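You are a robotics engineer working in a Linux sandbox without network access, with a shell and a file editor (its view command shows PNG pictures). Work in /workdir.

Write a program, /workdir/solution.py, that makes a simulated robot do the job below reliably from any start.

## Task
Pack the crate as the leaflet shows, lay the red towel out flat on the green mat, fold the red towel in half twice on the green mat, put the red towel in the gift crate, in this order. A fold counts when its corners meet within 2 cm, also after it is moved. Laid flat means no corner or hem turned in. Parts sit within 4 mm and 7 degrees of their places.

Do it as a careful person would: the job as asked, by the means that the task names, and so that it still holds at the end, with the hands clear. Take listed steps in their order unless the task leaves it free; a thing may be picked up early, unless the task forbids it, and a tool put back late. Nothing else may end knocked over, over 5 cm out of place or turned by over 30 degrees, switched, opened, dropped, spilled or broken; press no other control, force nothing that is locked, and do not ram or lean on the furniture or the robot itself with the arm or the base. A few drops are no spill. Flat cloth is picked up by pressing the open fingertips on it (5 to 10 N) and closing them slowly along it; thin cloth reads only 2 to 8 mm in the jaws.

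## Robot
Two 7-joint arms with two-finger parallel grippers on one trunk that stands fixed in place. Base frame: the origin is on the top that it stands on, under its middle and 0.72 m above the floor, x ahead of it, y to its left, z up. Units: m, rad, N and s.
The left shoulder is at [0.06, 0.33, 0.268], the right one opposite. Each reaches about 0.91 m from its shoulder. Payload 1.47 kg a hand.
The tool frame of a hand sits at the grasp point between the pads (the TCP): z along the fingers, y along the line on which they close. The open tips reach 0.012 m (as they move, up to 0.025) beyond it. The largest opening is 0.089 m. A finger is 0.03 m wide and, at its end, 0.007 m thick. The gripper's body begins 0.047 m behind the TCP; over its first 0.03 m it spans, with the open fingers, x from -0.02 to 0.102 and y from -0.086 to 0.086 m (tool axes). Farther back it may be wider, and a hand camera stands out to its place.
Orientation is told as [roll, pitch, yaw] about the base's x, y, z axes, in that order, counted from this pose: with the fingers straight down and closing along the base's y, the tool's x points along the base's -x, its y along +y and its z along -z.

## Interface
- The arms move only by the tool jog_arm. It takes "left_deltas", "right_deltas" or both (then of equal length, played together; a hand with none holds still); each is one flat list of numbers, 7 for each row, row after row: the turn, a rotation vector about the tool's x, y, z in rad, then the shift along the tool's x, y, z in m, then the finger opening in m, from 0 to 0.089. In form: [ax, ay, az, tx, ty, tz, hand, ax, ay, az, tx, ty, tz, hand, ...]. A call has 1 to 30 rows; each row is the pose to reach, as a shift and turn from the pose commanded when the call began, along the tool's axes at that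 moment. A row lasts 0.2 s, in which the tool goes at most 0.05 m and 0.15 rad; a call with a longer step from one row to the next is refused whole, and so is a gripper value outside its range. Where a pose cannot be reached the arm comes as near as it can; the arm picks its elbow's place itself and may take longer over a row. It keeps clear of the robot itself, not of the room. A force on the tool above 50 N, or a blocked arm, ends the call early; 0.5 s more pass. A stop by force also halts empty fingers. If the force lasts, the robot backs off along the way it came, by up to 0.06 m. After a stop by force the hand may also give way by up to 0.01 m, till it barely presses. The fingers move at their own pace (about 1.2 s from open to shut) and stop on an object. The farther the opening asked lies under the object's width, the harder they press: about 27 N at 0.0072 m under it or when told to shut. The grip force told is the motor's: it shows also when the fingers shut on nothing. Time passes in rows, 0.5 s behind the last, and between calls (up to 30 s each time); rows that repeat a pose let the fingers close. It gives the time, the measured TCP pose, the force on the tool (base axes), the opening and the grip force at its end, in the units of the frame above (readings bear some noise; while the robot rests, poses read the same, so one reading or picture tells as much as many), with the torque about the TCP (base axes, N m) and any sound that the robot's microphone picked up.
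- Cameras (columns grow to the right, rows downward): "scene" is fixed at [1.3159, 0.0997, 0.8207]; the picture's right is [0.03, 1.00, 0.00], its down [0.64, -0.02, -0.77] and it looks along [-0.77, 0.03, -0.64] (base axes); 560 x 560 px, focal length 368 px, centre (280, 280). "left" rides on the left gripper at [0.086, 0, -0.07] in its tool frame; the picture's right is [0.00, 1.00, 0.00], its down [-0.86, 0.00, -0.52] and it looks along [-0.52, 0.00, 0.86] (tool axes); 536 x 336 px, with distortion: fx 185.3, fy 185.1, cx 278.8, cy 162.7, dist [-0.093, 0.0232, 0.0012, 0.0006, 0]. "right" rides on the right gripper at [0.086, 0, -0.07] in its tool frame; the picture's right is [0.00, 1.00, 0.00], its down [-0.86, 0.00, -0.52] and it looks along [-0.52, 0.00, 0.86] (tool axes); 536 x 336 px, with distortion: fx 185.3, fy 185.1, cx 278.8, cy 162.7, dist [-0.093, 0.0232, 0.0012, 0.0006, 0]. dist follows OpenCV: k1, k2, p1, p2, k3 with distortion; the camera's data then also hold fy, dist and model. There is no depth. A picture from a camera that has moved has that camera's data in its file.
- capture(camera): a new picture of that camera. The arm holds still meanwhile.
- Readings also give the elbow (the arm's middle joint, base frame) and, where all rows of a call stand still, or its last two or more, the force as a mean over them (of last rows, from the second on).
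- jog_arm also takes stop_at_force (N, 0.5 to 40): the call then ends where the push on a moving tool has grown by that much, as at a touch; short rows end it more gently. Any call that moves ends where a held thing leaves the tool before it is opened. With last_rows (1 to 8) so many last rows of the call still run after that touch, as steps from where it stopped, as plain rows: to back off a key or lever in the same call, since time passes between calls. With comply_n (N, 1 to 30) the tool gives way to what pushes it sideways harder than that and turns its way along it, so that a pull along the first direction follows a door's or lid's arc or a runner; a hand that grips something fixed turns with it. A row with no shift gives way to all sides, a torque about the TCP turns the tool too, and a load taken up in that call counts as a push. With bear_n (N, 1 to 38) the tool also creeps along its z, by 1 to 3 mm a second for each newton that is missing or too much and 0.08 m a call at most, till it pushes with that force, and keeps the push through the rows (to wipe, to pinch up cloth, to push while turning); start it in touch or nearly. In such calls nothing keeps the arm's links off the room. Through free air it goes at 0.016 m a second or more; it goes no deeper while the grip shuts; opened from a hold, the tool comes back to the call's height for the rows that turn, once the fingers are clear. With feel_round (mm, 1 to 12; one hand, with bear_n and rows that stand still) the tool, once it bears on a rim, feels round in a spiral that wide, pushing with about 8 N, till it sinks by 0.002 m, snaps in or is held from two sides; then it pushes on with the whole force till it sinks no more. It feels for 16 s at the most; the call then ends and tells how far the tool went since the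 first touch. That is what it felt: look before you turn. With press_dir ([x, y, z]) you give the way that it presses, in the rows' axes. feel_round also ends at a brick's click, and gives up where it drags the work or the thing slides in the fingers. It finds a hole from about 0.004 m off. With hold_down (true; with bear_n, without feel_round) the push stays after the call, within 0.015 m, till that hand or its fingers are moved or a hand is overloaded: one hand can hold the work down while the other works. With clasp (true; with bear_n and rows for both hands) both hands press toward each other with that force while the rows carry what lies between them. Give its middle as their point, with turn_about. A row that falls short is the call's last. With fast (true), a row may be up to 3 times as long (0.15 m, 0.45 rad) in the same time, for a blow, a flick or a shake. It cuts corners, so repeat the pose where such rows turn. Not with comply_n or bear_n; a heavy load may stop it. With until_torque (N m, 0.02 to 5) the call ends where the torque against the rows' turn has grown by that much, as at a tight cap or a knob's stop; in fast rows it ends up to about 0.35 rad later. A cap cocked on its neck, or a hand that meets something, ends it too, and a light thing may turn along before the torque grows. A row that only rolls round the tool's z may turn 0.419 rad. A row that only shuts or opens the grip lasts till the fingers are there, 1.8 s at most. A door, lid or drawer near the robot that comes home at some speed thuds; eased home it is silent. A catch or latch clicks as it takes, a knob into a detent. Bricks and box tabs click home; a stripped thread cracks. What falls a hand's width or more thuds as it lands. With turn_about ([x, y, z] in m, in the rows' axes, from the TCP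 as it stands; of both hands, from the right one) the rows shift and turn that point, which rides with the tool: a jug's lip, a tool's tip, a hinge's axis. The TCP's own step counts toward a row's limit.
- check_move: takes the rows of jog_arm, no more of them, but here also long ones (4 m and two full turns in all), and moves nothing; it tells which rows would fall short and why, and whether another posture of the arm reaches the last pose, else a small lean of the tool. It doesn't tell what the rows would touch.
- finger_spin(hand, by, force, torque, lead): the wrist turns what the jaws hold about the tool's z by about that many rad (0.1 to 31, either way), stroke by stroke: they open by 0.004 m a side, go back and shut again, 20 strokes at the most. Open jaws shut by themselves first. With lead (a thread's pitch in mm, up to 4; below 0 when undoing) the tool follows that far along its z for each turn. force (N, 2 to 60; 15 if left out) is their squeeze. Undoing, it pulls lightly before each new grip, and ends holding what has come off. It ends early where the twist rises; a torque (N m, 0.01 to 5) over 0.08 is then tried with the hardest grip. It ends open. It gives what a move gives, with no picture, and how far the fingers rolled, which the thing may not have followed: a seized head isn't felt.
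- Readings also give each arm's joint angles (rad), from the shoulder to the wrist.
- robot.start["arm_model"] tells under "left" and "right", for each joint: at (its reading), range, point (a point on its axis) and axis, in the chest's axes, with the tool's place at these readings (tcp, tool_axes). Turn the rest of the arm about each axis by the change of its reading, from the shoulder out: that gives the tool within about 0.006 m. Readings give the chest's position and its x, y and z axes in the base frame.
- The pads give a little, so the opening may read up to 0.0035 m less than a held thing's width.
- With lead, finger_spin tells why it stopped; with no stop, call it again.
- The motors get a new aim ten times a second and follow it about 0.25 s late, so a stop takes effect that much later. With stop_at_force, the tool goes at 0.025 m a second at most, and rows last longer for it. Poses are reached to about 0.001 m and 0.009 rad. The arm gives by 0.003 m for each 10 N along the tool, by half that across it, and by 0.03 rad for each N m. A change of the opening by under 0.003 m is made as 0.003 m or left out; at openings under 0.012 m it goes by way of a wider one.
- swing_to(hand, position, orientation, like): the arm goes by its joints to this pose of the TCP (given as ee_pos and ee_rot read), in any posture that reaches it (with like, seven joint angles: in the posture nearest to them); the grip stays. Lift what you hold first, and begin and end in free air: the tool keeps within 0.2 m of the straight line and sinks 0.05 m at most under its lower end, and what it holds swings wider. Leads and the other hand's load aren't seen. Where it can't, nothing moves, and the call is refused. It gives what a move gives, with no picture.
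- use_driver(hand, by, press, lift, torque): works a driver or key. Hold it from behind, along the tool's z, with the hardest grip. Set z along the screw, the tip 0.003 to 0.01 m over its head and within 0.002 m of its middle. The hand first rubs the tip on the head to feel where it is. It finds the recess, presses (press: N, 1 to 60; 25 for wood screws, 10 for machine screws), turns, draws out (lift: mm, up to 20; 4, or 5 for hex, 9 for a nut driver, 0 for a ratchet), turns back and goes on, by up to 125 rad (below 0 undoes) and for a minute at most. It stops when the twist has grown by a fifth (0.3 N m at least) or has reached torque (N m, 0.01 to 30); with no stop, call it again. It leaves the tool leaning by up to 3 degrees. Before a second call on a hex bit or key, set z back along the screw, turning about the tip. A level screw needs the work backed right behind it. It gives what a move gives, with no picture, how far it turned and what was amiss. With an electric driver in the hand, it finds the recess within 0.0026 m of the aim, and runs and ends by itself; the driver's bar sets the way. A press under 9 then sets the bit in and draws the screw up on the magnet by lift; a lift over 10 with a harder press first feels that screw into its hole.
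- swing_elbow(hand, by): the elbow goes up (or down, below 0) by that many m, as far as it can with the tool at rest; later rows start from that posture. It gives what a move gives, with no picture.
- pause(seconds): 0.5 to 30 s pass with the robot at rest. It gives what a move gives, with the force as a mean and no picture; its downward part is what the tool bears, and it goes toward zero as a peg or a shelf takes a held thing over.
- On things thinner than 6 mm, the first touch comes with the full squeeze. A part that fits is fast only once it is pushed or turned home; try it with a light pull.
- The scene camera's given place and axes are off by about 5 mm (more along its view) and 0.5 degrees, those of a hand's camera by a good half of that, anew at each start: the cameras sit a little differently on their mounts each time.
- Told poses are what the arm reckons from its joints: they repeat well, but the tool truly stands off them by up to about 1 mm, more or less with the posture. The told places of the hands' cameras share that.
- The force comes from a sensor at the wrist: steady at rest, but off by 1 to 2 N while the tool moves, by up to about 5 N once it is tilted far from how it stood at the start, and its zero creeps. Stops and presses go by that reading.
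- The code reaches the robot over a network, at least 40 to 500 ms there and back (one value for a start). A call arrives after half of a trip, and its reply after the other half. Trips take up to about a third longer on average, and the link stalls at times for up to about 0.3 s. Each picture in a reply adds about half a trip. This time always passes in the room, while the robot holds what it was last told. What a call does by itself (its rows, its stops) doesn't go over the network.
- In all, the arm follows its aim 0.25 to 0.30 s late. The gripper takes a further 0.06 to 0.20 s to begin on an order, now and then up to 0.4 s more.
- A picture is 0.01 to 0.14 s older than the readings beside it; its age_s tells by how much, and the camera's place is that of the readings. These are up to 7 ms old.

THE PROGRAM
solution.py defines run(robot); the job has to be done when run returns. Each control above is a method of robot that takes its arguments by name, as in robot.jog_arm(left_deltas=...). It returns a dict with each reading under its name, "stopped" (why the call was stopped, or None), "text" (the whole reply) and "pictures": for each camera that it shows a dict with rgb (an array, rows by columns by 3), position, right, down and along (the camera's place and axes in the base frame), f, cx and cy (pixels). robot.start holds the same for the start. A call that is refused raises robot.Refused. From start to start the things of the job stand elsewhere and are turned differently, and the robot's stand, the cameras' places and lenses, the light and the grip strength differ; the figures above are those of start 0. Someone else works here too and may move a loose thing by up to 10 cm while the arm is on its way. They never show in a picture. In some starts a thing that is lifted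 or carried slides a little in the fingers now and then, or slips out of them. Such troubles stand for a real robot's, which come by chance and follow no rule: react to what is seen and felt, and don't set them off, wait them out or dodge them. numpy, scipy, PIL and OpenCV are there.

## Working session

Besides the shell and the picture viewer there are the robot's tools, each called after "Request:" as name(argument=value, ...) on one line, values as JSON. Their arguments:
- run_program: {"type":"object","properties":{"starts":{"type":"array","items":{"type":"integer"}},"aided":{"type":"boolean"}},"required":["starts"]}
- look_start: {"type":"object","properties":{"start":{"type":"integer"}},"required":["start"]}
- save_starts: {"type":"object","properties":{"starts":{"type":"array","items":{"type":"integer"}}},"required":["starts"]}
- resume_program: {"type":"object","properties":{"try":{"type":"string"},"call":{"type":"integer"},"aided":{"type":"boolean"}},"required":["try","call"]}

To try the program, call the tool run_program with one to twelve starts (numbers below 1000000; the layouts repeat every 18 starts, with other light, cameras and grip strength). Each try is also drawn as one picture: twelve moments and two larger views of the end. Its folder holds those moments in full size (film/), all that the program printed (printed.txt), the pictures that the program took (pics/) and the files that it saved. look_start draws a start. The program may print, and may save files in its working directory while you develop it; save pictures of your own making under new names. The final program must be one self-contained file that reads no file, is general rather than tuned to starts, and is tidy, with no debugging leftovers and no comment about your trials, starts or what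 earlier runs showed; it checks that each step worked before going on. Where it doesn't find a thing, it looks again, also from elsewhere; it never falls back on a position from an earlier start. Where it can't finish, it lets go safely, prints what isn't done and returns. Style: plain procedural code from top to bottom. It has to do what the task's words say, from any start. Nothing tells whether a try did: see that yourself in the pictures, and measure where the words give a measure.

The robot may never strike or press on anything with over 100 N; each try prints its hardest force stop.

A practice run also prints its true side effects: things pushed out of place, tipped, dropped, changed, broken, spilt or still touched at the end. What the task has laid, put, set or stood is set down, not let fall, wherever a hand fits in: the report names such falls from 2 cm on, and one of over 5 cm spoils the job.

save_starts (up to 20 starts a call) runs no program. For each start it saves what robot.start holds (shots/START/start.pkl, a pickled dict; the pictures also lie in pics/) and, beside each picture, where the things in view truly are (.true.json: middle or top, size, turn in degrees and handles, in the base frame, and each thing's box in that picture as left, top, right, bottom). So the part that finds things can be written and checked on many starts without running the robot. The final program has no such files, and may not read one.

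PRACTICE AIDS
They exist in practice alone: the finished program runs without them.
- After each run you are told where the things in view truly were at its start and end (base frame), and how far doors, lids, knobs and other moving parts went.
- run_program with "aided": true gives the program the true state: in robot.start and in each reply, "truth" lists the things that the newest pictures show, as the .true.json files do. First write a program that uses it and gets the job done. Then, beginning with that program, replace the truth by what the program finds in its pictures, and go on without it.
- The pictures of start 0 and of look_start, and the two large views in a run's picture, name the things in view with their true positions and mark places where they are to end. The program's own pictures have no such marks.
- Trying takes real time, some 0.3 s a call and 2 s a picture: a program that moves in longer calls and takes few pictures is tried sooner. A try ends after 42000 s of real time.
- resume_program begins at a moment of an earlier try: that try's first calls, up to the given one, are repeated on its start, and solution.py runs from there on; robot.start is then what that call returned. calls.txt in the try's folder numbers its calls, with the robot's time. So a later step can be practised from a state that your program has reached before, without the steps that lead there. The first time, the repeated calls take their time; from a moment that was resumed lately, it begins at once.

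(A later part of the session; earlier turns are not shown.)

```bash
cd /workdir && ls runs | sort -V | tail -30; for f in tw.sh at.sh two.sh tt.sh v.sh tl.sh lg.py show.py mont.py pics.py crop.py multi.py cmp.py rc.py pk.py; do echo "--- $f"; cat $f; done; df -h . | tail -1; nproc
```

```text
151_start2007
151_start2008
151_start2009
151_start2011
152_start2012
152_start2013
152_start2014
152_start2015
152_start2016
152_start2018
152_start2019
152_start2020
152_start2021
152_start2022
152_start2023
153_start1008
153_start2005
153_start2023
154_start2021
154_start2024
154_start2025
154_start2026
154_start2027
154_start2028
154_start2029
154_start2030
154_start2031
154_start2032
154_start2033
154_start2034
--- tw.sh
#!/bin/bash
# towel notes after PACKED: ./tw.sh RUN_startS [from-regex] [width]
for d in runs/$1*; do echo "== $d"; sed -n "/# ${2:-PACKED}/,\$p" $d/log.txt | awk '/^[0-9]/{n=$1; if (match($0,/t=[0-9]+/)) t=substr($0,RSTART+2,RLENGTH-2); if ($0 ~ /left the tool/) print n, "LEFT THE TOOL"; if ($0 ~ /above 50|force limit|blocked/) print n, "FORCE"} /^#/{sub(/^# /,""); print n, t, $0}' | grep -v " crate \[\| drape \| gathered " | sed -E "s/(lowest \S+ [0-9.]{5})[0-9]* /\1 /; s/'//g" | cut -c1-${3:-150}; done
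--- at.sh
#!/bin/bash
# ./at.sh RUN from to [width]
awk -v a=$2 -v b=$3 '/^[0-9]/{n=$1} n>=a && n<=b' runs/$1/log.txt | grep -v "capture\|every row is in reach" | sed 's/ jog_a t=[0-9.]* ([0-9]*)//; s/ T=\[[^]]*\]//; s/, /,/g' | ( [ -z "$Q" ] && sed 's/ q=\[[^]]*\]//' || cat ) | cut -c1-${4:-170}
--- two.sh
#!/bin/bash
# two.sh n RUN... : notes and last n pictures of each run
n=$1; shift; date; i=0
for r in "$@"; do grep '^#' runs/${r}_start*/log.txt | cut -c1-170; python pics.py $r $n $n >/dev/null; cp viz/a.png viz/p$i.png; i=$((i+1)); done
python -c "
import cv2,numpy as np
a=np.vstack([cv2.imread(f'viz/p{k}.png') for k in range($i)]); s=min(1,1600/a.shape[1])
cv2.imwrite('viz/a.png',cv2.resize(a,None,fx=s,fy=s,interpolation=cv2.INTER_AREA))"
--- tt.sh
#!/bin/bash
# towel notes only
./tl.sh $1 400 | grep -v "the force on\|# crate\|# mat" | uniq | sed -E 's/^# //; s/^(lowest \S+ [0-9.]{5})[0-9]* /\1 /; s/^([0-9]+) jog_a (t=\S+).* ([lr]) n=.*held thing left.*/\1 \2 \3 left-the-tool/' | cut -c1-${2:-150}
--- v.sh
#!/bin/bash
# notes of a run and its pictures
./tl.sh $1 | grep -v 'force on the tool ch\|# towel' | cut -c1-170; python crop.py $1 ${2:-4} ${3:-0} $4
--- tl.sh
#!/bin/bash
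# notes and alarms only
python lg.py $1 '^#|short by|leant|left the|slip|\[the|stopped' | sed -E 's/ r=\[[^]]*\]//; s/ T=\[[^]]*\]//; s/; the commanded pose.*//; s/approached as far as the arm can//' | cut -c1-${2:-200}
--- lg.py
import sys,glob,re
# lg.py run [pattern] : compact log
d=sorted(glob.glob(f'runs/{sys.argv[1]}*'))
for r in d:
    if len(d)>1: print('==',r)
    for l in open(r+'/log.txt'):
        l=l.rstrip()
        if 'capture' in l[:14] or 'every row is in reach' in l: continue
        if len(sys.argv)>2 and not re.search(sys.argv[2],l): continue
        if len(sys.argv)<4: l=re.sub(r" q=\[.*?\]","",l)
        l=re.sub(r", 'box': \[.*?\]|'size': \[.*?\], |'name': ","",l).replace(', ',',').replace("'","")
        print(l[:330])
--- show.py
import sys,glob,cv2,os
from mont import mont
# show.py run cam scale cols [first last]
run,cam=sys.argv[1],sys.argv[2]; sc=float(sys.argv[3]); cols=int(sys.argv[4])
d=glob.glob(f'runs/{run}*')[0]
f=sorted(x for x in glob.glob(d+'/pics/*.png') if any(c in os.path.basename(x) for c in cam.split(',')))
if len(sys.argv)>5: f=f[int(sys.argv[5]):(int(sys.argv[6]) if len(sys.argv)>6 else None)]
mont([cv2.resize(cv2.imread(x),None,fx=sc,fy=sc,interpolation=cv2.INTER_CUBIC if sc>1 else cv2.INTER_AREA) for x in f],cols,'viz/a.png',[os.path.basename(x)[:-4] for x in f]); print(len(f))
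--- mont.py
import sys, cv2, numpy as np
def mont(ims, cols, out, labels=None):
    h=max(i.shape[0] for i in ims); w=max(i.shape[1] for i in ims)
    rows=(len(ims)+cols-1)//cols
    M=np.zeros((rows*h,cols*w,3),np.uint8)
    for k,i in enumerate(ims):
        i=i.copy()
        if i.ndim==2: i=cv2.cvtColor(i,cv2.COLOR_GRAY2BGR)
        if labels: cv2.putText(i,str(labels[k]),(4,16),0,0.55,(0,255,255),2)
        r,c=divmod(k,cols); M[r*h:r*h+i.shape[0],c*w:c*w+i.shape[1]]=i
    cv2.imwrite(out,M)
--- pics.py
"last N hand pictures of a run, in a grid -> viz/a.png"
import glob,cv2,sys,numpy as np
run,n=sys.argv[1],int(sys.argv[2]); cols=int(sys.argv[3]) if len(sys.argv)>3 else 3; skip=int(sys.argv[4]) if len(sys.argv)>4 else 0
fs=sorted(glob.glob(f'runs/{run}*/pics/*.png'),key=lambda f:int(f.split('/')[-1].split('_')[0]))
fs=fs[-n-skip:len(fs)-skip]
ims=[]
for f in fs:
    im=cv2.imread(f)
    im=cv2.resize(im[130:350,250:560],(536,336)) if 'scene' in f else im
    cv2.putText(im,f.split('/')[-1][:-4],(4,330),0,0.6,(0,255,255),2); ims.append(im)
ims+=[np.zeros_like(ims[0])]*(-len(ims)%cols)
cv2.imwrite('viz/a.png',np.vstack([np.hstack(ims[i:i+cols]) for i in range(0,len(ims),cols)]))
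--- crop.py
# crop.py run cols [first last]: hand pictures whole, scene pictures cropped to the mat
import sys,glob,cv2,os
if os.path.exists("viz/a.png"): os.remove("viz/a.png")
from mont import mont
d=glob.glob(f'runs/{sys.argv[1]}*')[0]
f=sorted(glob.glob(d+'/pics/*.png'))
if len(sys.argv)>3: f=f[int(sys.argv[3]):(int(sys.argv[4]) if len(sys.argv)>4 else None)]
def get(x):
    a=cv2.imread(x)
    return cv2.resize(a[90:360,160:430],(300,300),interpolation=cv2.INTER_CUBIC) if 'scene' in x else cv2.resize(a[:280,46:490],(400,252),interpolation=cv2.INTER_AREA)
mont([get(x) for x in f],int(sys.argv[2]),'viz/a.png',[os.path.basename(x)[:-4] for x in f]); print(len(f))
--- multi.py
# multi.py run cols skip-regex: one row block per start; only left/scene pictures after the survey
import sys,glob,cv2,os,numpy as np
from mont import mont
if os.path.exists("viz/a.png"): os.remove("viz/a.png")
cols=int(sys.argv[2]); first=int(sys.argv[3]); ims=[];labs=[]; W=int(sys.argv[4]) if len(sys.argv)>4 else 230
for d in sorted(glob.glob(f'runs/{sys.argv[1]}*')):
    f=[x for x in sorted(glob.glob(d+'/pics/*.png')) if 'right' not in x and not x.endswith(('000_left.png','000_scene.png'))][first:][-cols:]
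    for x in f:
        a=cv2.imread(x); ims.append(cv2.resize(a[110:360,160:440] if 'scene' in x else a[10:260,140:420],(W,W*25//28),interpolation=cv2.INTER_AREA)); labs.append(d.split('start')[1]+':'+os.path.basename(x)[:3])
    ims+=[np.zeros((10,10,3),np.uint8)]*(cols-len(f)); labs+=['']*(cols-len(f))
mont(ims,cols,'viz/a.png',labs)
--- cmp.py
"hand pictures of several runs, one row each"
import glob,cv2,sys,numpy as np
n=int(sys.argv[1]); rows=[]
for run in sys.argv[2:]:
    print(run,*[l[2:150] for l in open(glob.glob(f'runs/{run}*/log.txt')[0]) if l[0]=='#' and not l.startswith('# towel')],end='')
    fs=sorted(glob.glob(f'runs/{run}*/pics/*.png'),key=lambda f:int(f.split('/')[-1].split('_')[0]))[-n:]
    ims=[cv2.resize(cv2.imread(f)[200:330,300:510] if 'scene' in f else cv2.imread(f),(402,252),interpolation=cv2.INTER_AREA) for f in fs]
    rows.append(np.hstack(ims+[np.zeros_like(ims[0])]*(n-len(ims))))
cv2.imwrite('viz/a.png',np.vstack(rows))
--- rc.py
"condensed recovery log"
import sys,re,glob
for d in sorted(glob.glob(f'runs/{sys.argv[1]}*')):
    L=open(d+'/log.txt').read().split('\n'); out=[]; n=0; call=0
    for l in L:
        if l[:1].isdigit(): call=l.split()[0]
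        if l.startswith('# foot'): n+=1; last=l.split()[2]
        elif l.startswith('# IN'): out.append(f"in:{n}"); n=0
        elif l.startswith('# DROP'): out.append(f"\n  {call} DROP {l.split()[2]}")
        elif l.startswith('# regripped'): out.append(f"RG({n},{last})"); n=0
        elif l.startswith('# spotted'): out.append('S'+l.split()[-2][1:])
        elif l.startswith('# plan'): out.append('plan'+l.split()[2])
        elif l.startswith('# short by'): out.append('%.1f'%(1e3*float(l.split()[3])))
        elif l.startswith(('# meeting','# stood')): out.append(l.split()[1])
        elif l.startswith('# check'): m=re.search(r'\[(.*?)\] ([\d.]+)',l); out.append(l.split()[2][:3]+'<'+','.join('%.0f'%float(x) for x in m[1].split()[:2])+'|'+m[2]+'>')
        elif l.startswith('# TROUBLE'): out.append(f'T@{call}[{l[10:42]}]')
        elif l.startswith(('# FAILED','# PACKED','# GAVE')): out.append(l[2:200])
        if l.startswith('# PACKED'): break
    print(d[-3:],' '.join(out))
--- pk.py
"condensed packing log: python pk.py RUN"
import sys,re,glob
for d in sorted(glob.glob(f'runs/{sys.argv[1]}_start*')):
    L=open(d+'/log.txt').read().split('\n'); out=[]; n=0
    real=sum(int(x) for l in L for x in re.findall(r't=[\d.]+ \((\d+)\)',l))
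    for l in L:
        if l.startswith('# foot'): n+=1; last=l.split()[2]
        elif l.startswith('# IN'): out.append(f"{l.split()[2][:2]}:{n}"); n=0
        elif l.startswith('# regripped'): out.append(f"RG({n},{last})"); n=0
        elif l.startswith('# check'): m=re.search(r'\[(.*?)\] ([\d.]+)',l); out.append('<'+','.join('%.0f'%float(x) for x in m[1].split())+'|'+m[2]+'>')
        elif l.startswith('# TROUBLE'): out.append('T')
        elif l.startswith(('# FAILED','# PACKED')): out.append(l[2:60])
    print(d[-3:],real,' '.join(out))
/dev/vda        252G  5.7G   76G   7% /
2
```

```bash
cd /workdir && cat dev/h.py dev/go.sh dev/mkres.py dev/sum.sh dev/extra.py dev/lint.py
```

```text
"dev harness: builds the solution from src/ and logs each call"
import glob,time,numpy as np,pickle
np.set_printoptions(precision=4,suppress=True,linewidth=170)
LOG=[]
class Spy:
    def __init__(s,robot): s.r=robot; s.Refused=robot.Refused; s.start=robot.start; s.truth=robot.start.get('truth'); s.f=open('log.txt','a'); s.n=0
    def __getattr__(s,name):
        def call(**kw):
            t=time.time(); s.n+=1
            try: r=getattr(s.r,name)(**kw)
            except s.r.Refused as e:
                print(s.n,name,'REFUSED',e,file=s.f,flush=True); raise
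            if 'truth' in r: s.truth=r['truth']
            if name=='capture': print(s.n,name,kw,file=s.f,flush=True); return r
            if name=='check_move': print(s.n,name,r['text'],file=s.f,flush=True); return r
            extra=[l for l in r['text'].split('\n') if not l.startswith(('time_s','left_','right_','chest','left joints','right joints'))]
            hs=[h for h in('left','right') if h+'_deltas' in kw or kw.get('hand')==h] or ['left','right']
            o={k:v for k,v in kw.items() if 'deltas' not in k and k not in('like','position','orientation','hand')}
            for h in hs:
                print(f"{s.n} {name[:5]} t={r['time_s']} ({time.time()-t:.0f}) {h[0]} n={len(kw.get(h+'_deltas',[]))//7} p={r[h+'_ee_pos']} r={r[h+'_ee_rot']} F={r[h+'_force']} T={r[h+'_ft_torque']} w={r[h+'_gripper_width']} g={r[h+'_grip_force']} q={np.round(r[h+'_joint angles'],2).tolist()}",o or '',extra or '',file=s.f,flush=True)
            return r
        return call
    def note(s,*a): print('#',*a,file=s.f,flush=True)
def source(): return '\n\n'.join(open(f).read() for f in sorted(glob.glob('/workdir/src/*.py')))
exec(compile(source(),'src','exec'),globals())
def init(robot):
    spy=Spy(robot); st=robot.start
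    state.update(robot=spy,now=st,aim={},places={},feet={},tried=[],chance=np.random.default_rng(0),mount={h:np.zeros(6) for h in HANDS},gains={h:np.ones(3) for h in HANDS},asked={h:(min(OPEN,st[h+'_gripper_width']) if st[h+'_grip_force']<3 else 0.0) for h in HANDS},
        shoulder={'left':np.array([.06,.33,.268]),'right':np.array([.06,-.33,.268])})
    mod=pickle.load(open('/workdir/shots/0/start.pkl','rb'))['arm_model']
    state['sense']={h:np.sign(np.dot(mod[h]['axis'][6],mod[h]['tool_axes'][2])) for h in HANDS}
    return spy
def note(*a): state['robot'].note(*a)
def thing(name): return [t for t in state['robot'].truth if t['name']==name]
s_=np.sqrt(.5); U=np.array([-s_,s_,0]); V=np.array([s_,s_,0]); MAT=np.array([0.29,0.368,0.003])
def M(u,v,z=0.): return MAT+u*U+v*V+z*UP
def toM(p): d=np.array(p)-MAT; return np.array([d@U,d@V,d[2]])
rad=np.radians
def corners():
    t=thing('red towel')
    return (' '.join('(%d,%d,%d)'%tuple(np.round(toM(c)*1e3)) for c in t[0]['own_corners']),t[0]['lies_open'],t[0]['top_z']) if t else None
def packed(robot):
    r=init(robot); state.update(pickle.load(open('/workdir/dev/state0.pkl','rb')))
    state['mat']=np.array([0.29,0.368,rad(135)]); state['hanging']=M(-0.15,0.05); return r
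def shot(c='scene'):
    state['robot'].capture(camera=c); note('towel',corners())
def bare(robot):
    r=init(robot); state['mat']=np.array([0.29,0.368,rad(135)]); state['hanging']=M(-0.15,0.02)
    P=look_round({'right':[40]}); park('right'); P+=look_round({'left':[15]}); balance_colours(P); return r
def guarded(f):
    def run(robot):
        try: f(robot)
        except Exception as e:
            import traceback; note('FAILED',repr(e),[(x.name,x.lineno) for x in traceback.extract_tb(e.__traceback__)][1:5])
    return run

def mm(p): return '(%d,%d,%d)'%tuple(np.round(toM(p)*1e3))
def stroke(hand,a,b,axes,gap):
    off=-0.025*axes[:,2]+(gap+0.007*abs(axes[2,1])+0.015*abs(axes[2,0]))*UP
    move(hand,a+off+0.05*UP,axes,0.0); move(hand,a+off,step=0.015)
    move(hand,b+off,step=0.01); move(hand,b+off-0.04*axes[:,2]); shot(hand)
def resumed(robot):
    r=packed(robot); state['mount']['left'][:]=0; state['gains']={h:np.ones(3) for h in HANDS}; return r
def tilt(axes,lean): return turn(np.cross(lean,UP))@axes
def ext(w): return np.interp(w,[0.015,0.03,0.045,0.06,0.075,0.089],[0.025,0.0247,0.0235,0.0212,0.0172,0.0121])
def spread():
    c=np.array(thing('red towel')[0]['own_corners']); return round(1e3*max(norm(a-b) for a in c for b in c))
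def sweep(hand,middle,axes,span,end=0.0,shift=np.zeros(3),press=7):
    tips=lambda w,z: at_height(middle+(span-w)/2*shift,z)-ext(w)*axes[:,2]
    travel(hand,tips(span,0.03),axes,0.12,span); descend(hand,0.015,3,step=0.0015)
    z=(aim(hand)[0]+ext(span)*axes[:,2])[2]
    ws=np.r_[[span]*3,np.linspace(span,end,int((span-end)/0.005)+1)[1:],[end]*2]
    play({hand:[(tips(w,z),axes,w) for w in ws]},bear_n=press); note('swept',hand,opening(hand),force(hand),state['now'][hand+'_grip_force'])
    rise(hand,0.045)
def variant():
    "pops the next line of dev/queue.txt"
    L=open('/workdir/dev/queue.txt').read().split('\n'); open('/workdir/dev/queue.txt','w').write('\n'.join(L[1:])); note('variant',L[0]); return L[0]

import os,re
START=int(re.findall(r'start(\d+)',os.getcwd())[-1]) if 'start' in os.getcwd() else -1
KEEP=('mount','gains','mat','crate','hanging')
def keep(): os.makedirs('/workdir/dev/cal',exist_ok=True); pickle.dump({k:state[k] for k in KEEP},open(f'/workdir/dev/cal/{START}.pkl','wb'))
def resumed(robot):
    r=init(robot); state.update(pickle.load(open(f'/workdir/dev/cal/{START}.pkl','rb'))); return r
def bare(robot):
    r=init(robot); P=survey(robot.start); state['hanging']=on_mat(-0.15,0.02); keep(); state['P']=P; return r
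def part(name):
    return [(t['centre'],t['yaw'],t['tilt'],t['foot_top_z'][0]) for t in thing(name.replace("first ","").replace("second ",""))]

def rel():
    t=thing('red towel')
    if not t: return None
    c=np.array([toM(p) for p in t[0]['own_corners']])*1e3
    return ' '.join('(%d,%d,%d)'%tuple(p) for p in np.round(np.r_[c[:1],c[1:]-c[0]*[1,1,0]])), spread()
def toM(p):
    d=np.array(p)-on_mat(0,0); return np.array([d@way(1,0),d@way(0,1),d[2]])
def thing(name): return [t for t in state['robot'].truth or [] if t['name']==name]
def spread():
    t=thing('red towel')
    if not t: return None
    c=np.array(t[0]['own_corners']); return round(1e3*max(norm(a-b) for a in c for b in c))
#!/bin/bash
# dev/go.sh RUN body 'ARGS'
cd /workdir; (cat $2; echo "ARGS=$3") > dev/body.py; python dev/mkres.py $1 dev/body.py && python verbose.py 40 dev/extra.py
"python dev/mkres.py RUN body.py : dev/extra.py for a resume"
import sys,pickle,numpy as np
c=pickle.load(open(f'/workdir/runs/{sys.argv[1]}/cal.pkl','rb')); c.pop('hanging')
s='array=np.array\nCAL='+repr(c)+'''
def job(robot):
    state.update(robot=robot, now=robot.start, aim={}, places={}, feet={}, tried=[], chance=np.random.default_rng(0), **CAL)
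    state["asked"]={h:(0.0 if grip_force(h)>5 else min(OPEN,round(opening(h)+0.0003,3))) for h in HANDS}
    body()
'''+open(sys.argv[2]).read()
open('/workdir/dev/extra.py','w').write(s)
#!/bin/bash
# sum.sh RUN regex width
for d in runs/$1; do echo "== ${d#runs/}"; awk -v rx="^# ($2)" -v w=${3:-110} '/^[0-9]/{c=$1} $0~rx{print c, substr($0,3,w)}' $d/log.txt | sed 's/  */ /g' | uniq -f1; done
def attempt(f,*a):
    try: f(*a); note('OK',f.__name__)
    except (Trouble,state['robot'].Refused) as e: note('TROUBLE',f.__name__,e)
def survey(start):
    state['mat']=np.array([0.665,0.055,np.pi/2]) if START%18==7 else np.array([0.29,0.368,2.3562]); state['crate']=np.array([0.0364,0.658,5.4974])
def pack_crate(p): pass
def withdraw(): pass
def put_towel_away():
    global holds_cloth
    if START==1008:
        travel('left',*viewpoint(on_mat(-0.16,0.035,0.36),heading(way(0,-1)),0.2),0.2,OPEN)
        for c in ([0.087,0.42,0.003],[0.1,0.41,0.003],[0.075,0.43,0.003]): attempt(open_tip,1,-1,np.array(c),True)
    elif START==1009:
        move('left',np.array([0.95,0.5,0.3])); note(state['now']['text'][:300]); rise('right',0.42); note(state['now']['text'][:300])
        park('right'); attempt(park,'left')
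        attempt(open_tip,-1,-1,on_mat(-0.2,-0.125),True)
    elif START==2023:
        park('right'); travel('left',hanging_place(0.84),level_hand('left',1.55),0.5)
        ahead=along(pointing('right')); travel('right',hanging_place(HANGING_END)-0.17*ahead,level_hand('right'),0.0,OPEN)
        move('right',hanging_place(0.5)-0.09*ahead,level_hand('right',1.6)); move('right',hanging_place(0.5)+0.06*ahead,step=0.02)
        holds_cloth=lambda h: state['asked'][h]==0
        state['asked']=dict.fromkeys(HANDS,0); slant=unit(way(1,-0.15))
        attempt(hold_out,on_mat(-0.22,-0.07,0.38),slant,0.33,0.03,(-slant,slant)); attempt(put_down)
    else:
        move('right',on_mat(-0.14,-0.11,0.34),tool_axes(1.35+np.pi)); now=state['now']; q=now['right_joint angles']
        try:
            state['robot'].swing_to(hand='right',position=list(now['right_ee_pos']),orientation=list(now['right_ee_rot']),like=[q[0],q[1],q[2],q[3],float(q[4]-np.sign(q[4])*np.pi),-q[5],float(wrap(q[6]+np.pi))]); come_to_rest('right')
        except state['robot'].Refused as e: note('REFUSED',e)
        for k in range(3): attempt(stand_by,'right')
        state['shortfalls']['right']=2; attempt(park,'right')
trial=run
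def run(robot):
    trial(robot); raise RuntimeError('end of a motion test, not a solution')
import ast,sys,builtins,glob
src=open(sys.argv[1]).read() if len(sys.argv)>1 else '\n\n'.join(open(f).read() for f in sorted(glob.glob('/workdir/src/*.py')))
t=ast.parse(src); top=set()
for n in t.body:
    if isinstance(n,(ast.FunctionDef,ast.ClassDef)): top.add(n.name)
    elif isinstance(n,(ast.Import,ast.ImportFrom)): top|={a.asname or a.name for a in n.names}
    else: top|={x.id for x in ast.walk(n) if isinstance(x,ast.Name) and isinstance(x.ctx,ast.Store)}
used=set(); und=set()
for n in t.body:
    loc={x.id for x in ast.walk(n) if isinstance(x,ast.Name) and isinstance(x.ctx,ast.Store)}|{x.arg for x in ast.walk(n) if isinstance(x,ast.arg)}|{x.name for x in ast.walk(n) if isinstance(x,(ast.FunctionDef,ast.ExceptHandler))}
    ld={x.id for x in ast.walk(n) if isinstance(x,ast.Name) and isinstance(x.ctx,ast.Load)}
    used|=ld; und|=ld-loc-top-set(dir(builtins))
    if isinstance(n,ast.FunctionDef) and (loc-{n.name})&top: print('shadows',n.name,(loc-{n.name})&top)
print('undefined',und); print('unused',top-used); print('long',[i+1 for i,l in enumerate(src.split('\n')) if len(l)>120])
```

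```bash
cd /workdir && cat src/a_motion.py src/g_run.py
```

```text
"""Packs the gift crate, lays the towel flat, folds it twice and puts it into the crate."""
import time
from itertools import product

import cv2
import numpy as np
from scipy import ndimage
from scipy.optimize import least_squares
from scipy.spatial.transform import Rotation
from scipy.special import expit

UP = np.array([0.0, 0.0, 1.0])
DOWN_POSE = np.diag([-1.0, 1.0, -1.0])      # tool axes at roll = pitch = yaw = 0
CAMERA_AT = np.array([0.086, 0.0, -0.07])   # hand camera, in the tool frame
HANDS = ("left", "right")
OTHER = {"left": "right", "right": "left"}
SHOULDER = {"left": np.array([0.06, 0.33, 0.268]), "right": np.array([0.06, -0.33, 0.268])}
JOINT_SENSE = {"left": -1, "right": 1}     # the arms mirror each other
OPEN = 0.089
WRIST = 0.247          # how far the wrist lies behind the grasp point
CARRY_HEIGHT = 0.19    # of a hand that takes a part over the others
SAFE_HEIGHT = 0.34     # of a hand that passes over the leaflet

state = {}      # the robot, its last readings, the openings asked and what was found so far


class Trouble(Exception):
    """A step could not be finished."""


# ---------------------------------------------------------------- geometry

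def turn(vector):
    return cv2.Rodrigues(np.asarray(vector, float))[0]


def turn_between(a, b):
    """Rotation vector, in base axes, that takes the axes a to the axes b."""
    return Rotation.from_matrix(b @ a.T).as_rotvec()


def along(angle):
    return np.array([np.cos(angle), np.sin(angle), 0.0])


def heading(vector):
    return np.arctan2(vector[1], vector[0])


def norm(vector):
    return float(np.linalg.norm(vector))


def unit(vector):
    return vector / max(norm(vector), 1e-9)


def wrap(angle, period=2 * np.pi):
    return (angle + period / 2) % period - period / 2


def at_height(point, z):
    return np.array([point[0], point[1], z])


def beside(point, start, end):
    """How far a point lies from the stretch between two others, seen from above."""
    out, stretch = point[:2] - start[:2], end[:2] - start[:2]
    return norm(out - np.clip(out @ unit(stretch), 0, norm(stretch)) * unit(stretch))


def tool_axes(yaw, lean=(0, 0, 0)):
    """Fingers down at that yaw, then tipped toward the level vector lean by its length."""
    return turn(np.cross(lean, UP)) @ turn(yaw * UP) @ DOWN_POSE


def yaw_and_lean(axes):
    fingers = axes[:, 2]
    lean = unit(at_height(fingers, 0)) * np.arccos(np.clip(-fingers[2], -1, 1))
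    return heading(-(turn(np.cross(UP, lean)) @ axes)[:, 0]), lean


# ---------------------------------------------------------------- moving the arms

def pose(hand):
    now = state["now"]
    axes = Rotation.from_euler("xyz", now[hand + "_ee_rot"]).as_matrix() @ DOWN_POSE
    return np.array(now[hand + "_ee_pos"]), axes


def aim(hand):
    return state["aim"].get(hand) or pose(hand)


def opening(hand):
    return state["now"][hand + "_gripper_width"]


def grip_force(hand):
    return state["now"][hand + "_grip_force"]


def force(hand):
    return np.array(state["now"][hand + "_force"])


def wrench(hand):
    return np.array([state["now"][hand + "_force"], state["now"][hand + "_ft_torque"]])


def tip_length(width):
    """How far the fingertips reach beyond the grasp point at an opening."""
    return np.interp(width, [0.015, 0.03, 0.045, 0.06, 0.075, OPEN], [0.025, 0.0247, 0.0235, 0.0212, 0.0172, 0.012])


def bearing_of(hand, place):
    return heading(place[:2] - SHOULDER[hand][:2])


def distance_of(hand, place):
    return norm(place[:2] - SHOULDER[hand][:2])


def wrist_reach(hand, place, axes):
    return norm(place - WRIST * axes[:, 2] - SHOULDER[hand])


def cramped(hand, place, axes):
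    """Whether a pose brings the wrist so near the shoulder that the elbow has to swing down."""
    return wrist_reach(hand, place, axes) < 0.2


def deltas(hand, rows):
    """Rows of (place, axes, opening) in the form that the arm takes; turns may pass half a round."""
    (here, axes), flat, last = aim(hand), [], np.zeros(3)
    for place, row_axes, width in rows:
        twist = axes.T @ turn_between(axes, row_axes)
        last = min(twist, twist - 2 * np.pi * unit(twist), key=lambda other: norm(other - last))
        flat += [*last, *(axes.T @ (place - here)), width]
    return {hand + "_deltas": [float(value) for value in flat]}


def play(paths, **options):
    """Runs rows of (place, axes[, opening]) for one or both hands; tells whether it was stopped."""
    if any(cramped(hand, *row[:2]) and not cramped(hand, *aim(hand)) for hand in paths for row in paths[hand]):
        raise Trouble("a hand would come too near its own base")
    count = max(len(rows) for rows in paths.values())
    for first in range(0, count, 30):
        orders = {}
        for hand, rows in paths.items():
            part = []
            for row in (rows + rows[-1:] * count)[first:min(first + 30, count)]:
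                if len(row) > 2:
                    state["asked"][hand] = row[2]
                part.append((*row[:2], state["asked"][hand]))
            orders.update(deltas(hand, part))
            state["aim"][hand] = part[-1][:2]
        state["now"] = state["robot"].jog_arm(**orders, **options)
        for hand in paths:
            follow_aim(hand, bool(state["now"]["stopped"] or "bear_n" in options))
        if state["now"]["stopped"] or "out of reach" in state["now"]["text"]:
            return True
    return False


def follow_aim(hand, lost):
    """Keeps track of the commanded pose, which the readings only show in coarse steps."""
    (place, axes), (true_place, true_axes) = aim(hand), pose(hand)
    shift, twist = true_place - place, turn_between(axes, true_axes)
    lost = lost or norm(shift) > 0.01 or norm(twist) > 0.06
    share = 1.0 if lost else 0.2 if norm(force(hand)) < 1.5 else 0.0
    state["aim"][hand] = place + share * shift, turn(share * twist) @ axes


def line(start, end, step=0.04, count=None):
    shift, twist = end[0] - start[0], turn_between(start[1], end[1])
    count = count or int(max(norm(shift) / step, norm(twist) / 0.13)) + 1
    return [(start[0] + shift * k / count, turn(twist * k / count) @ start[1])
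            for k in range(1, count + 1)]


def polar(hand, place, axes):
    """A pose about the shoulder. The yaw is counted so that the last joint never meets its stop."""
    out = place - SHOULDER[hand]
    bearing = heading(out)
    yaw, lean = yaw_and_lean(axes)
    return np.r_[norm(out[:2]), bearing, place[2], (yaw - bearing) % (2 * np.pi),
                 (turn(-bearing * UP) @ lean)[:2]]


def arc(hand, start, end, straight=False):
    """Rows that lead round the arm's own base; with straight, they leave the line only where the base is near."""
    a, b = polar(hand, *start), polar(hand, *end)
    wrist = np.pi - JOINT_SENSE[hand] * state["now"][hand + "_joint angles"][6]
    a[3] = wrist + wrap(a[3] - wrist)
    for count in range(1, 300):
        rows = []
        for k in range(count + 1):
            reach, bearing, z, yaw, lean_x, lean_y = a + (b - a) * k / count
            if straight:
                chord = start[0] + (end[0] - start[0]) * k / count
                reach, bearing = max(distance_of(hand, chord), min(reach, 0.28)), bearing_of(hand, chord)
            rows.append((at_height(SHOULDER[hand] + reach * along(bearing), z),
                         tool_axes(yaw + bearing, turn(bearing * UP) @ [lean_x, lean_y, 0])))
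        if all(norm(q[0] - p[0]) < 0.04 and norm(turn_between(p[1], q[1])) < 0.13
               for p, q in zip(rows, rows[1:])):
            return rows[1:]


def move(hand, place, axes=None, width=None, step=0.04, **options):
    if width is not None:
        state["asked"][hand] = width
    start = aim(hand)
    return play({hand: line(start, (place, start[1] if axes is None else axes), step)}, **options)


def drawn_in(hand, place, axes, most=0.7):
    """A pose, drawn toward the base if the arm would else be stretched."""
    while wrist_reach(hand, place, axes) > most and distance_of(hand, place) > 0.3:
        place = place - 0.01 * along(bearing_of(hand, place))
    return place, axes


def raised(hand, place, axes, height):
    return drawn_in(hand, at_height(place, max(height, place[2])), axes, max(0.66, wrist_reach(hand, place, axes)))


def travel(hand, place, axes, height=None, width=None):
    """Up to a clear height, round the base, and down to the place. A part is carried over the table."""
    if width is not None:
        state["asked"][hand] = width
    mend_posture(hand)
    start = aim(hand)
    if height is None:
        height = max(CARRY_HEIGHT, start[0][2])
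    lifted, above = raised(hand, *start, height), raised(hand, place, axes, height)
    rows = line(start, lifted) if height > start[0][2] + 0.002 else []
    rows += arc(hand, lifted, above, straight=bool(state["places"]) and grip_force(hand) > 5)
    rows += line(above, (place, axes)) if above[0][2] > place[2] + 0.002 else []
    if play({hand: rows}):
        state["shortfalls"][hand] += not state["now"]["stopped"]
        raise Trouble(state["now"]["stopped"] or f"the {hand} arm does not reach that far")
    state["shortfalls"][hand] = 0
    raise_elbow(hand)


def descend(hand, z, touch, step=0.005):
    """Straight down to z, or till the push has grown by touch; tells whether it met something."""
    place, axes = aim(hand)
    touched = move(hand, at_height(place, z), step=step, stop_at_force=touch)
    if touched:
        place, axes = line((place, axes), pose(hand), count=2)[0]
        state["aim"][hand] = at_height(place, pose(hand)[0][2]), axes
    return touched


def rise(hand, z):
    move(hand, at_height(aim(hand)[0], max(z, aim(hand)[0][2])))


def set_fingers(hand, width):
    play({hand: [(*aim(hand), width)]})


def can_reach(hand, place, axes):
    rows = arc(hand, aim(hand), (at_height(place, max(place[2], 0.15)), axes))
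    rows = rows[::-1][::len(rows) // 10 + 1][::-1] + [(place, axes)]
    orders = deltas(hand, [(*row, state["asked"][hand]) for row in rows])
    return "short" not in state["robot"].check_move(**orders)["text"]


def wrist_turn(hand, place, yaw):
    """How far a yaw at that place turns the wrist from the middle of its range."""
    return abs(wrap(yaw - bearing_of(hand, place) - np.pi))


def come_to_rest(hand):
    """An arm that has swung by its joints still moves a little when the call ends."""
    state["now"] = state["robot"].pause(seconds=1.0)
    follow_aim(hand, True)


def raise_elbow(hand):
    """Brings an elbow that has swung out sideways back over the line from shoulder to wrist."""
    place, axes = pose(hand)
    sideways = np.cross(UP, unit(at_height(place - WRIST * axes[:, 2] - SHOULDER[hand], 0)))
    if abs((np.array(state["now"][hand + "_elbow"]) - SHOULDER[hand]) @ sideways) > 0.06:
        state["robot"].swing_elbow(hand=hand, by=0.3)
        come_to_rest(hand)


def mend_posture(hand):
    """Swings an arm into its plain posture if it keeps falling short, or has swung round its shoulder."""
    stuck = state["shortfalls"][hand] > 1
    if abs(state["now"][hand + "_joint angles"][2]) < np.pi / 2 and not stuck:
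        return
    out = at_height(aim(hand)[0] - SHOULDER[hand], 0)
    rise(hand, SAFE_HEIGHT + 0.05 if stuck else 0.2)
    move(hand, aim(hand)[0] + max(0.0, 0.34 - norm(out)) * unit(out))
    now, joints = state["now"], state["now"][hand + "_joint angles"]
    base, wrist = (JOINT_SENSE[hand] * float(angle) for angle in (heading(out), np.pi - polar(hand, *aim(hand))[3]))
    like = [base, 0.0, 0.0, joints[3], 0.0, abs(joints[5]), wrist]
    try:
        state["robot"].swing_to(hand=hand, position=list(now[hand + "_ee_pos"]),
                                orientation=list(now[hand + "_ee_rot"]), like=like)
    except state["robot"].Refused:
        return
    come_to_rest(hand)
# ---------------------------------------------------------------- the job

ATTEMPTS = 6


def put_towel_away():
    for attempt in range(ATTEMPTS):
        try:
            if attempt:
                put_down()
                take_back()
            view = lay_out()
            note("FLAT", corners())
            fold_once(*view)
            fold_again()
            stow()
            note("STOWED")
            return
        except (Trouble, state["robot"].Refused) as trouble:
            note("TROUBLE", trouble, corners())
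            print("With the towel:", trouble)
            if out_of_time():
                break
    raise Trouble("the towel did not come to lie folded in the crate")


def withdraw():
    """Sets down what the hands still hold, opens them and takes them out of the way."""
    for hand in HANDS[::-1]:
        try:
            if grip_force(hand) > 5:
                descend(hand, 0.04, 3.0)
                set_fingers(hand, min(opening(hand) + 0.025, OPEN))
            rise(hand, CARRY_HEIGHT)
            clear_away(hand)
        except (Trouble, state["robot"].Refused) as trouble:
            print(f"The {hand} hand stays where it is: {trouble}.")


def run(robot):
    state.update(robot=robot, now=robot.start, aim={}, asked=dict.fromkeys(HANDS, OPEN),
                 mount={hand: np.zeros(6) for hand in HANDS}, gains={hand: np.ones(3) for hand in HANDS},
                 shortfalls=dict.fromkeys(HANDS, 0), places={}, feet={}, tried=[],
                 chance=np.random.default_rng(0), began=time.time())
    undone = "packing the crate, and spreading, folding and packing the towel"
    try:
        pack_crate(survey(robot.start))
        note("PACKED")
        undone = "spreading, folding and packing the towel"
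        put_towel_away()
    except (Trouble, robot.Refused) as trouble:
        print(f"Not done: {undone} ({trouble}).")
    withdraw()
```

```bash
cd /workdir && cat > solution.py <<'E'
def run(robot):
    robot.pause(seconds=0.5)
    raise RuntimeError('end of a short test, not a solution')
E
```

```text
(no output)
```

Request:
run_program(starts=[0])

```text
start 0: the program crashed; ended at 1 s after 1 calls; force stops 0; side effects: none; picture: runs/155_start0/film.png
truly, at the start (base frame, m): long divider middle [0.544, 0.057, 0.031], turned -135.0 degrees; short divider middle [0.47, 0.067, 0.031], turned -135.0 degrees; short divider middle [0.428, 0.11, 0.031], turned -135.0 degrees; greeting board middle [0.527, 0.166, 0.049], turned 135.0 degrees; tea tin middle [0.68, 0.007, 0.035], turned -120.0 degrees; candle tin middle [0.754, 0.131, 0.031], turned 161.0 degrees; cocoa tin middle [0.668, 0.228, 0.033], turned 122.0 degrees; red towel middle [0.336, 0.376, 0.029], its own corners [[0.353, 0.35, 0.004], [0.265, 0.429, 0.004], [0.355, 0.317, 0.061], [0.426, 0.28, 0.004]], 21% lying open; green mat top [0.29, 0.368, 0.003], turned 135.0 degrees; gift crate top [0.064, 0.686, 0.005], turned 135.0 degrees; gift crate leaflet middle [0.383, -0.143, 0.133], turned 133.0 degrees
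truly, at the end (base frame, m): long divider middle [0.544, 0.057, 0.031], turned -135.0 degrees; short divider middle [0.47, 0.067, 0.031], turned -135.0 degrees; short divider middle [0.428, 0.11, 0.031], turned -135.0 degrees; greeting board middle [0.527, 0.166, 0.049], turned 135.0 degrees; tea tin middle [0.68, 0.007, 0.035], turned -120.0 degrees; candle tin middle [0.754, 0.131, 0.031], turned 161.0 degrees; cocoa tin middle [0.668, 0.228, 0.033], turned 122.0 degrees; red towel middle [0.336, 0.376, 0.029], its own corners [[0.353, 0.35, 0.004], [0.265, 0.429, 0.004], [0.355, 0.317, 0.061], [0.426, 0.28, 0.004]], 21% lying open; green mat top [0.29, 0.368, 0.003], turned 135.0 degrees; gift crate top [0.064, 0.686, 0.005], turned 135.0 degrees; gift crate leaflet middle [0.383, -0.143, 0.133], turned 133.0 degrees
Traceback (most recent call last):
  File "solution.py", line 3, in run
    raise RuntimeError('end of a short test, not a solution')
RuntimeError: end of a short test, not a solution
```

```bash
cd /workdir && cp final.py solution.py
```

```text
(no output)
```

```bash
cd /workdir && cmp solution.py final.py && python -c "import ast;ast.parse(open('solution.py').read());print('restored, parses')" && python dev/lint.py solution.py
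```

```text
restored, parses
shadows raised {'height'}
shadows travel {'height'}
shadows coloured {'_'}
shadows search {'_'}
shadows rectangle {'length'}
shadows fit {'_'}
shadows part_outline {'name', 'height', 'length'}
shadows edge_colour {'name'}
shadows spot_tin {'name', 'height'}
shadows spot_boards {'name', 'height', 'length'}
shadows own_colour {'name'}
shadows telltale {'name'}
shadows likeness {'name', 'height', 'length'}
shadows spot_pose {'name'}
shadows marks {'name'}
shadows right_way_round {'name', 'way'}
shadows look_at_crate {'_', 'height'}
shadows place_in_crate {'name'}
shadows grip_part {'name'}
shadows upright_pose {'name'}
shadows stand {'name', 'height'}
shadows stand_aside {'name'}
shadows refine_board {'name'}
shadows measure_boards {'_'}
shadows take_board {'name'}
shadows passing {'name'}
shadows slide_in {'name', '_', 'height', 'length'}
shadows stands_in_place {'name'}
shadows put_board {'name', '_', 'height'}
shadows tin_grip {'name'}
shadows refine_tin {'name'}
shadows take_tin {'name'}
shadows leave_tin {'name'}
shadows centre_tin {'name', '_'}
shadows put_tin {'name'}
shadows check_tins {'name'}
shadows hand_for {'name'}
shadows locate {'name'}
shadows grips_from_above {'name'}
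shadows meetings {'name'}
shadows pick_up {'name', '_'}
shadows hand_over {'name'}
shadows free_hands {'name'}
shadows find_standing {'name', '_'}
shadows pack_part {'name'}
shadows pack_with_retries {'name'}
shadows find_parts {'name'}
shadows pack_crate {'name'}
shadows gather {'_'}
shadows hold_out {'length'}
shadows lowest_corner {'_'}
shadows take_lowest {'length'}
shadows take_free_corner {'_'}
shadows lay_down {'length'}
shadows lay_by_diagonal {'length'}
shadows open_hem {'length'}
shadows lay_by_hem {'length'}
shadows stroke_out {'length'}
shadows measure_corner {'_'}
shadows measure_end {'_'}
shadows spread_out {'_'}
shadows check_fold {'_'}
shadows top_skew {'_'}
shadows clamp_fold {'edge'}
shadows square_up {'_'}
shadows take_back {'_'}
undefined set()
unused {'_', 'run'}
long []
```

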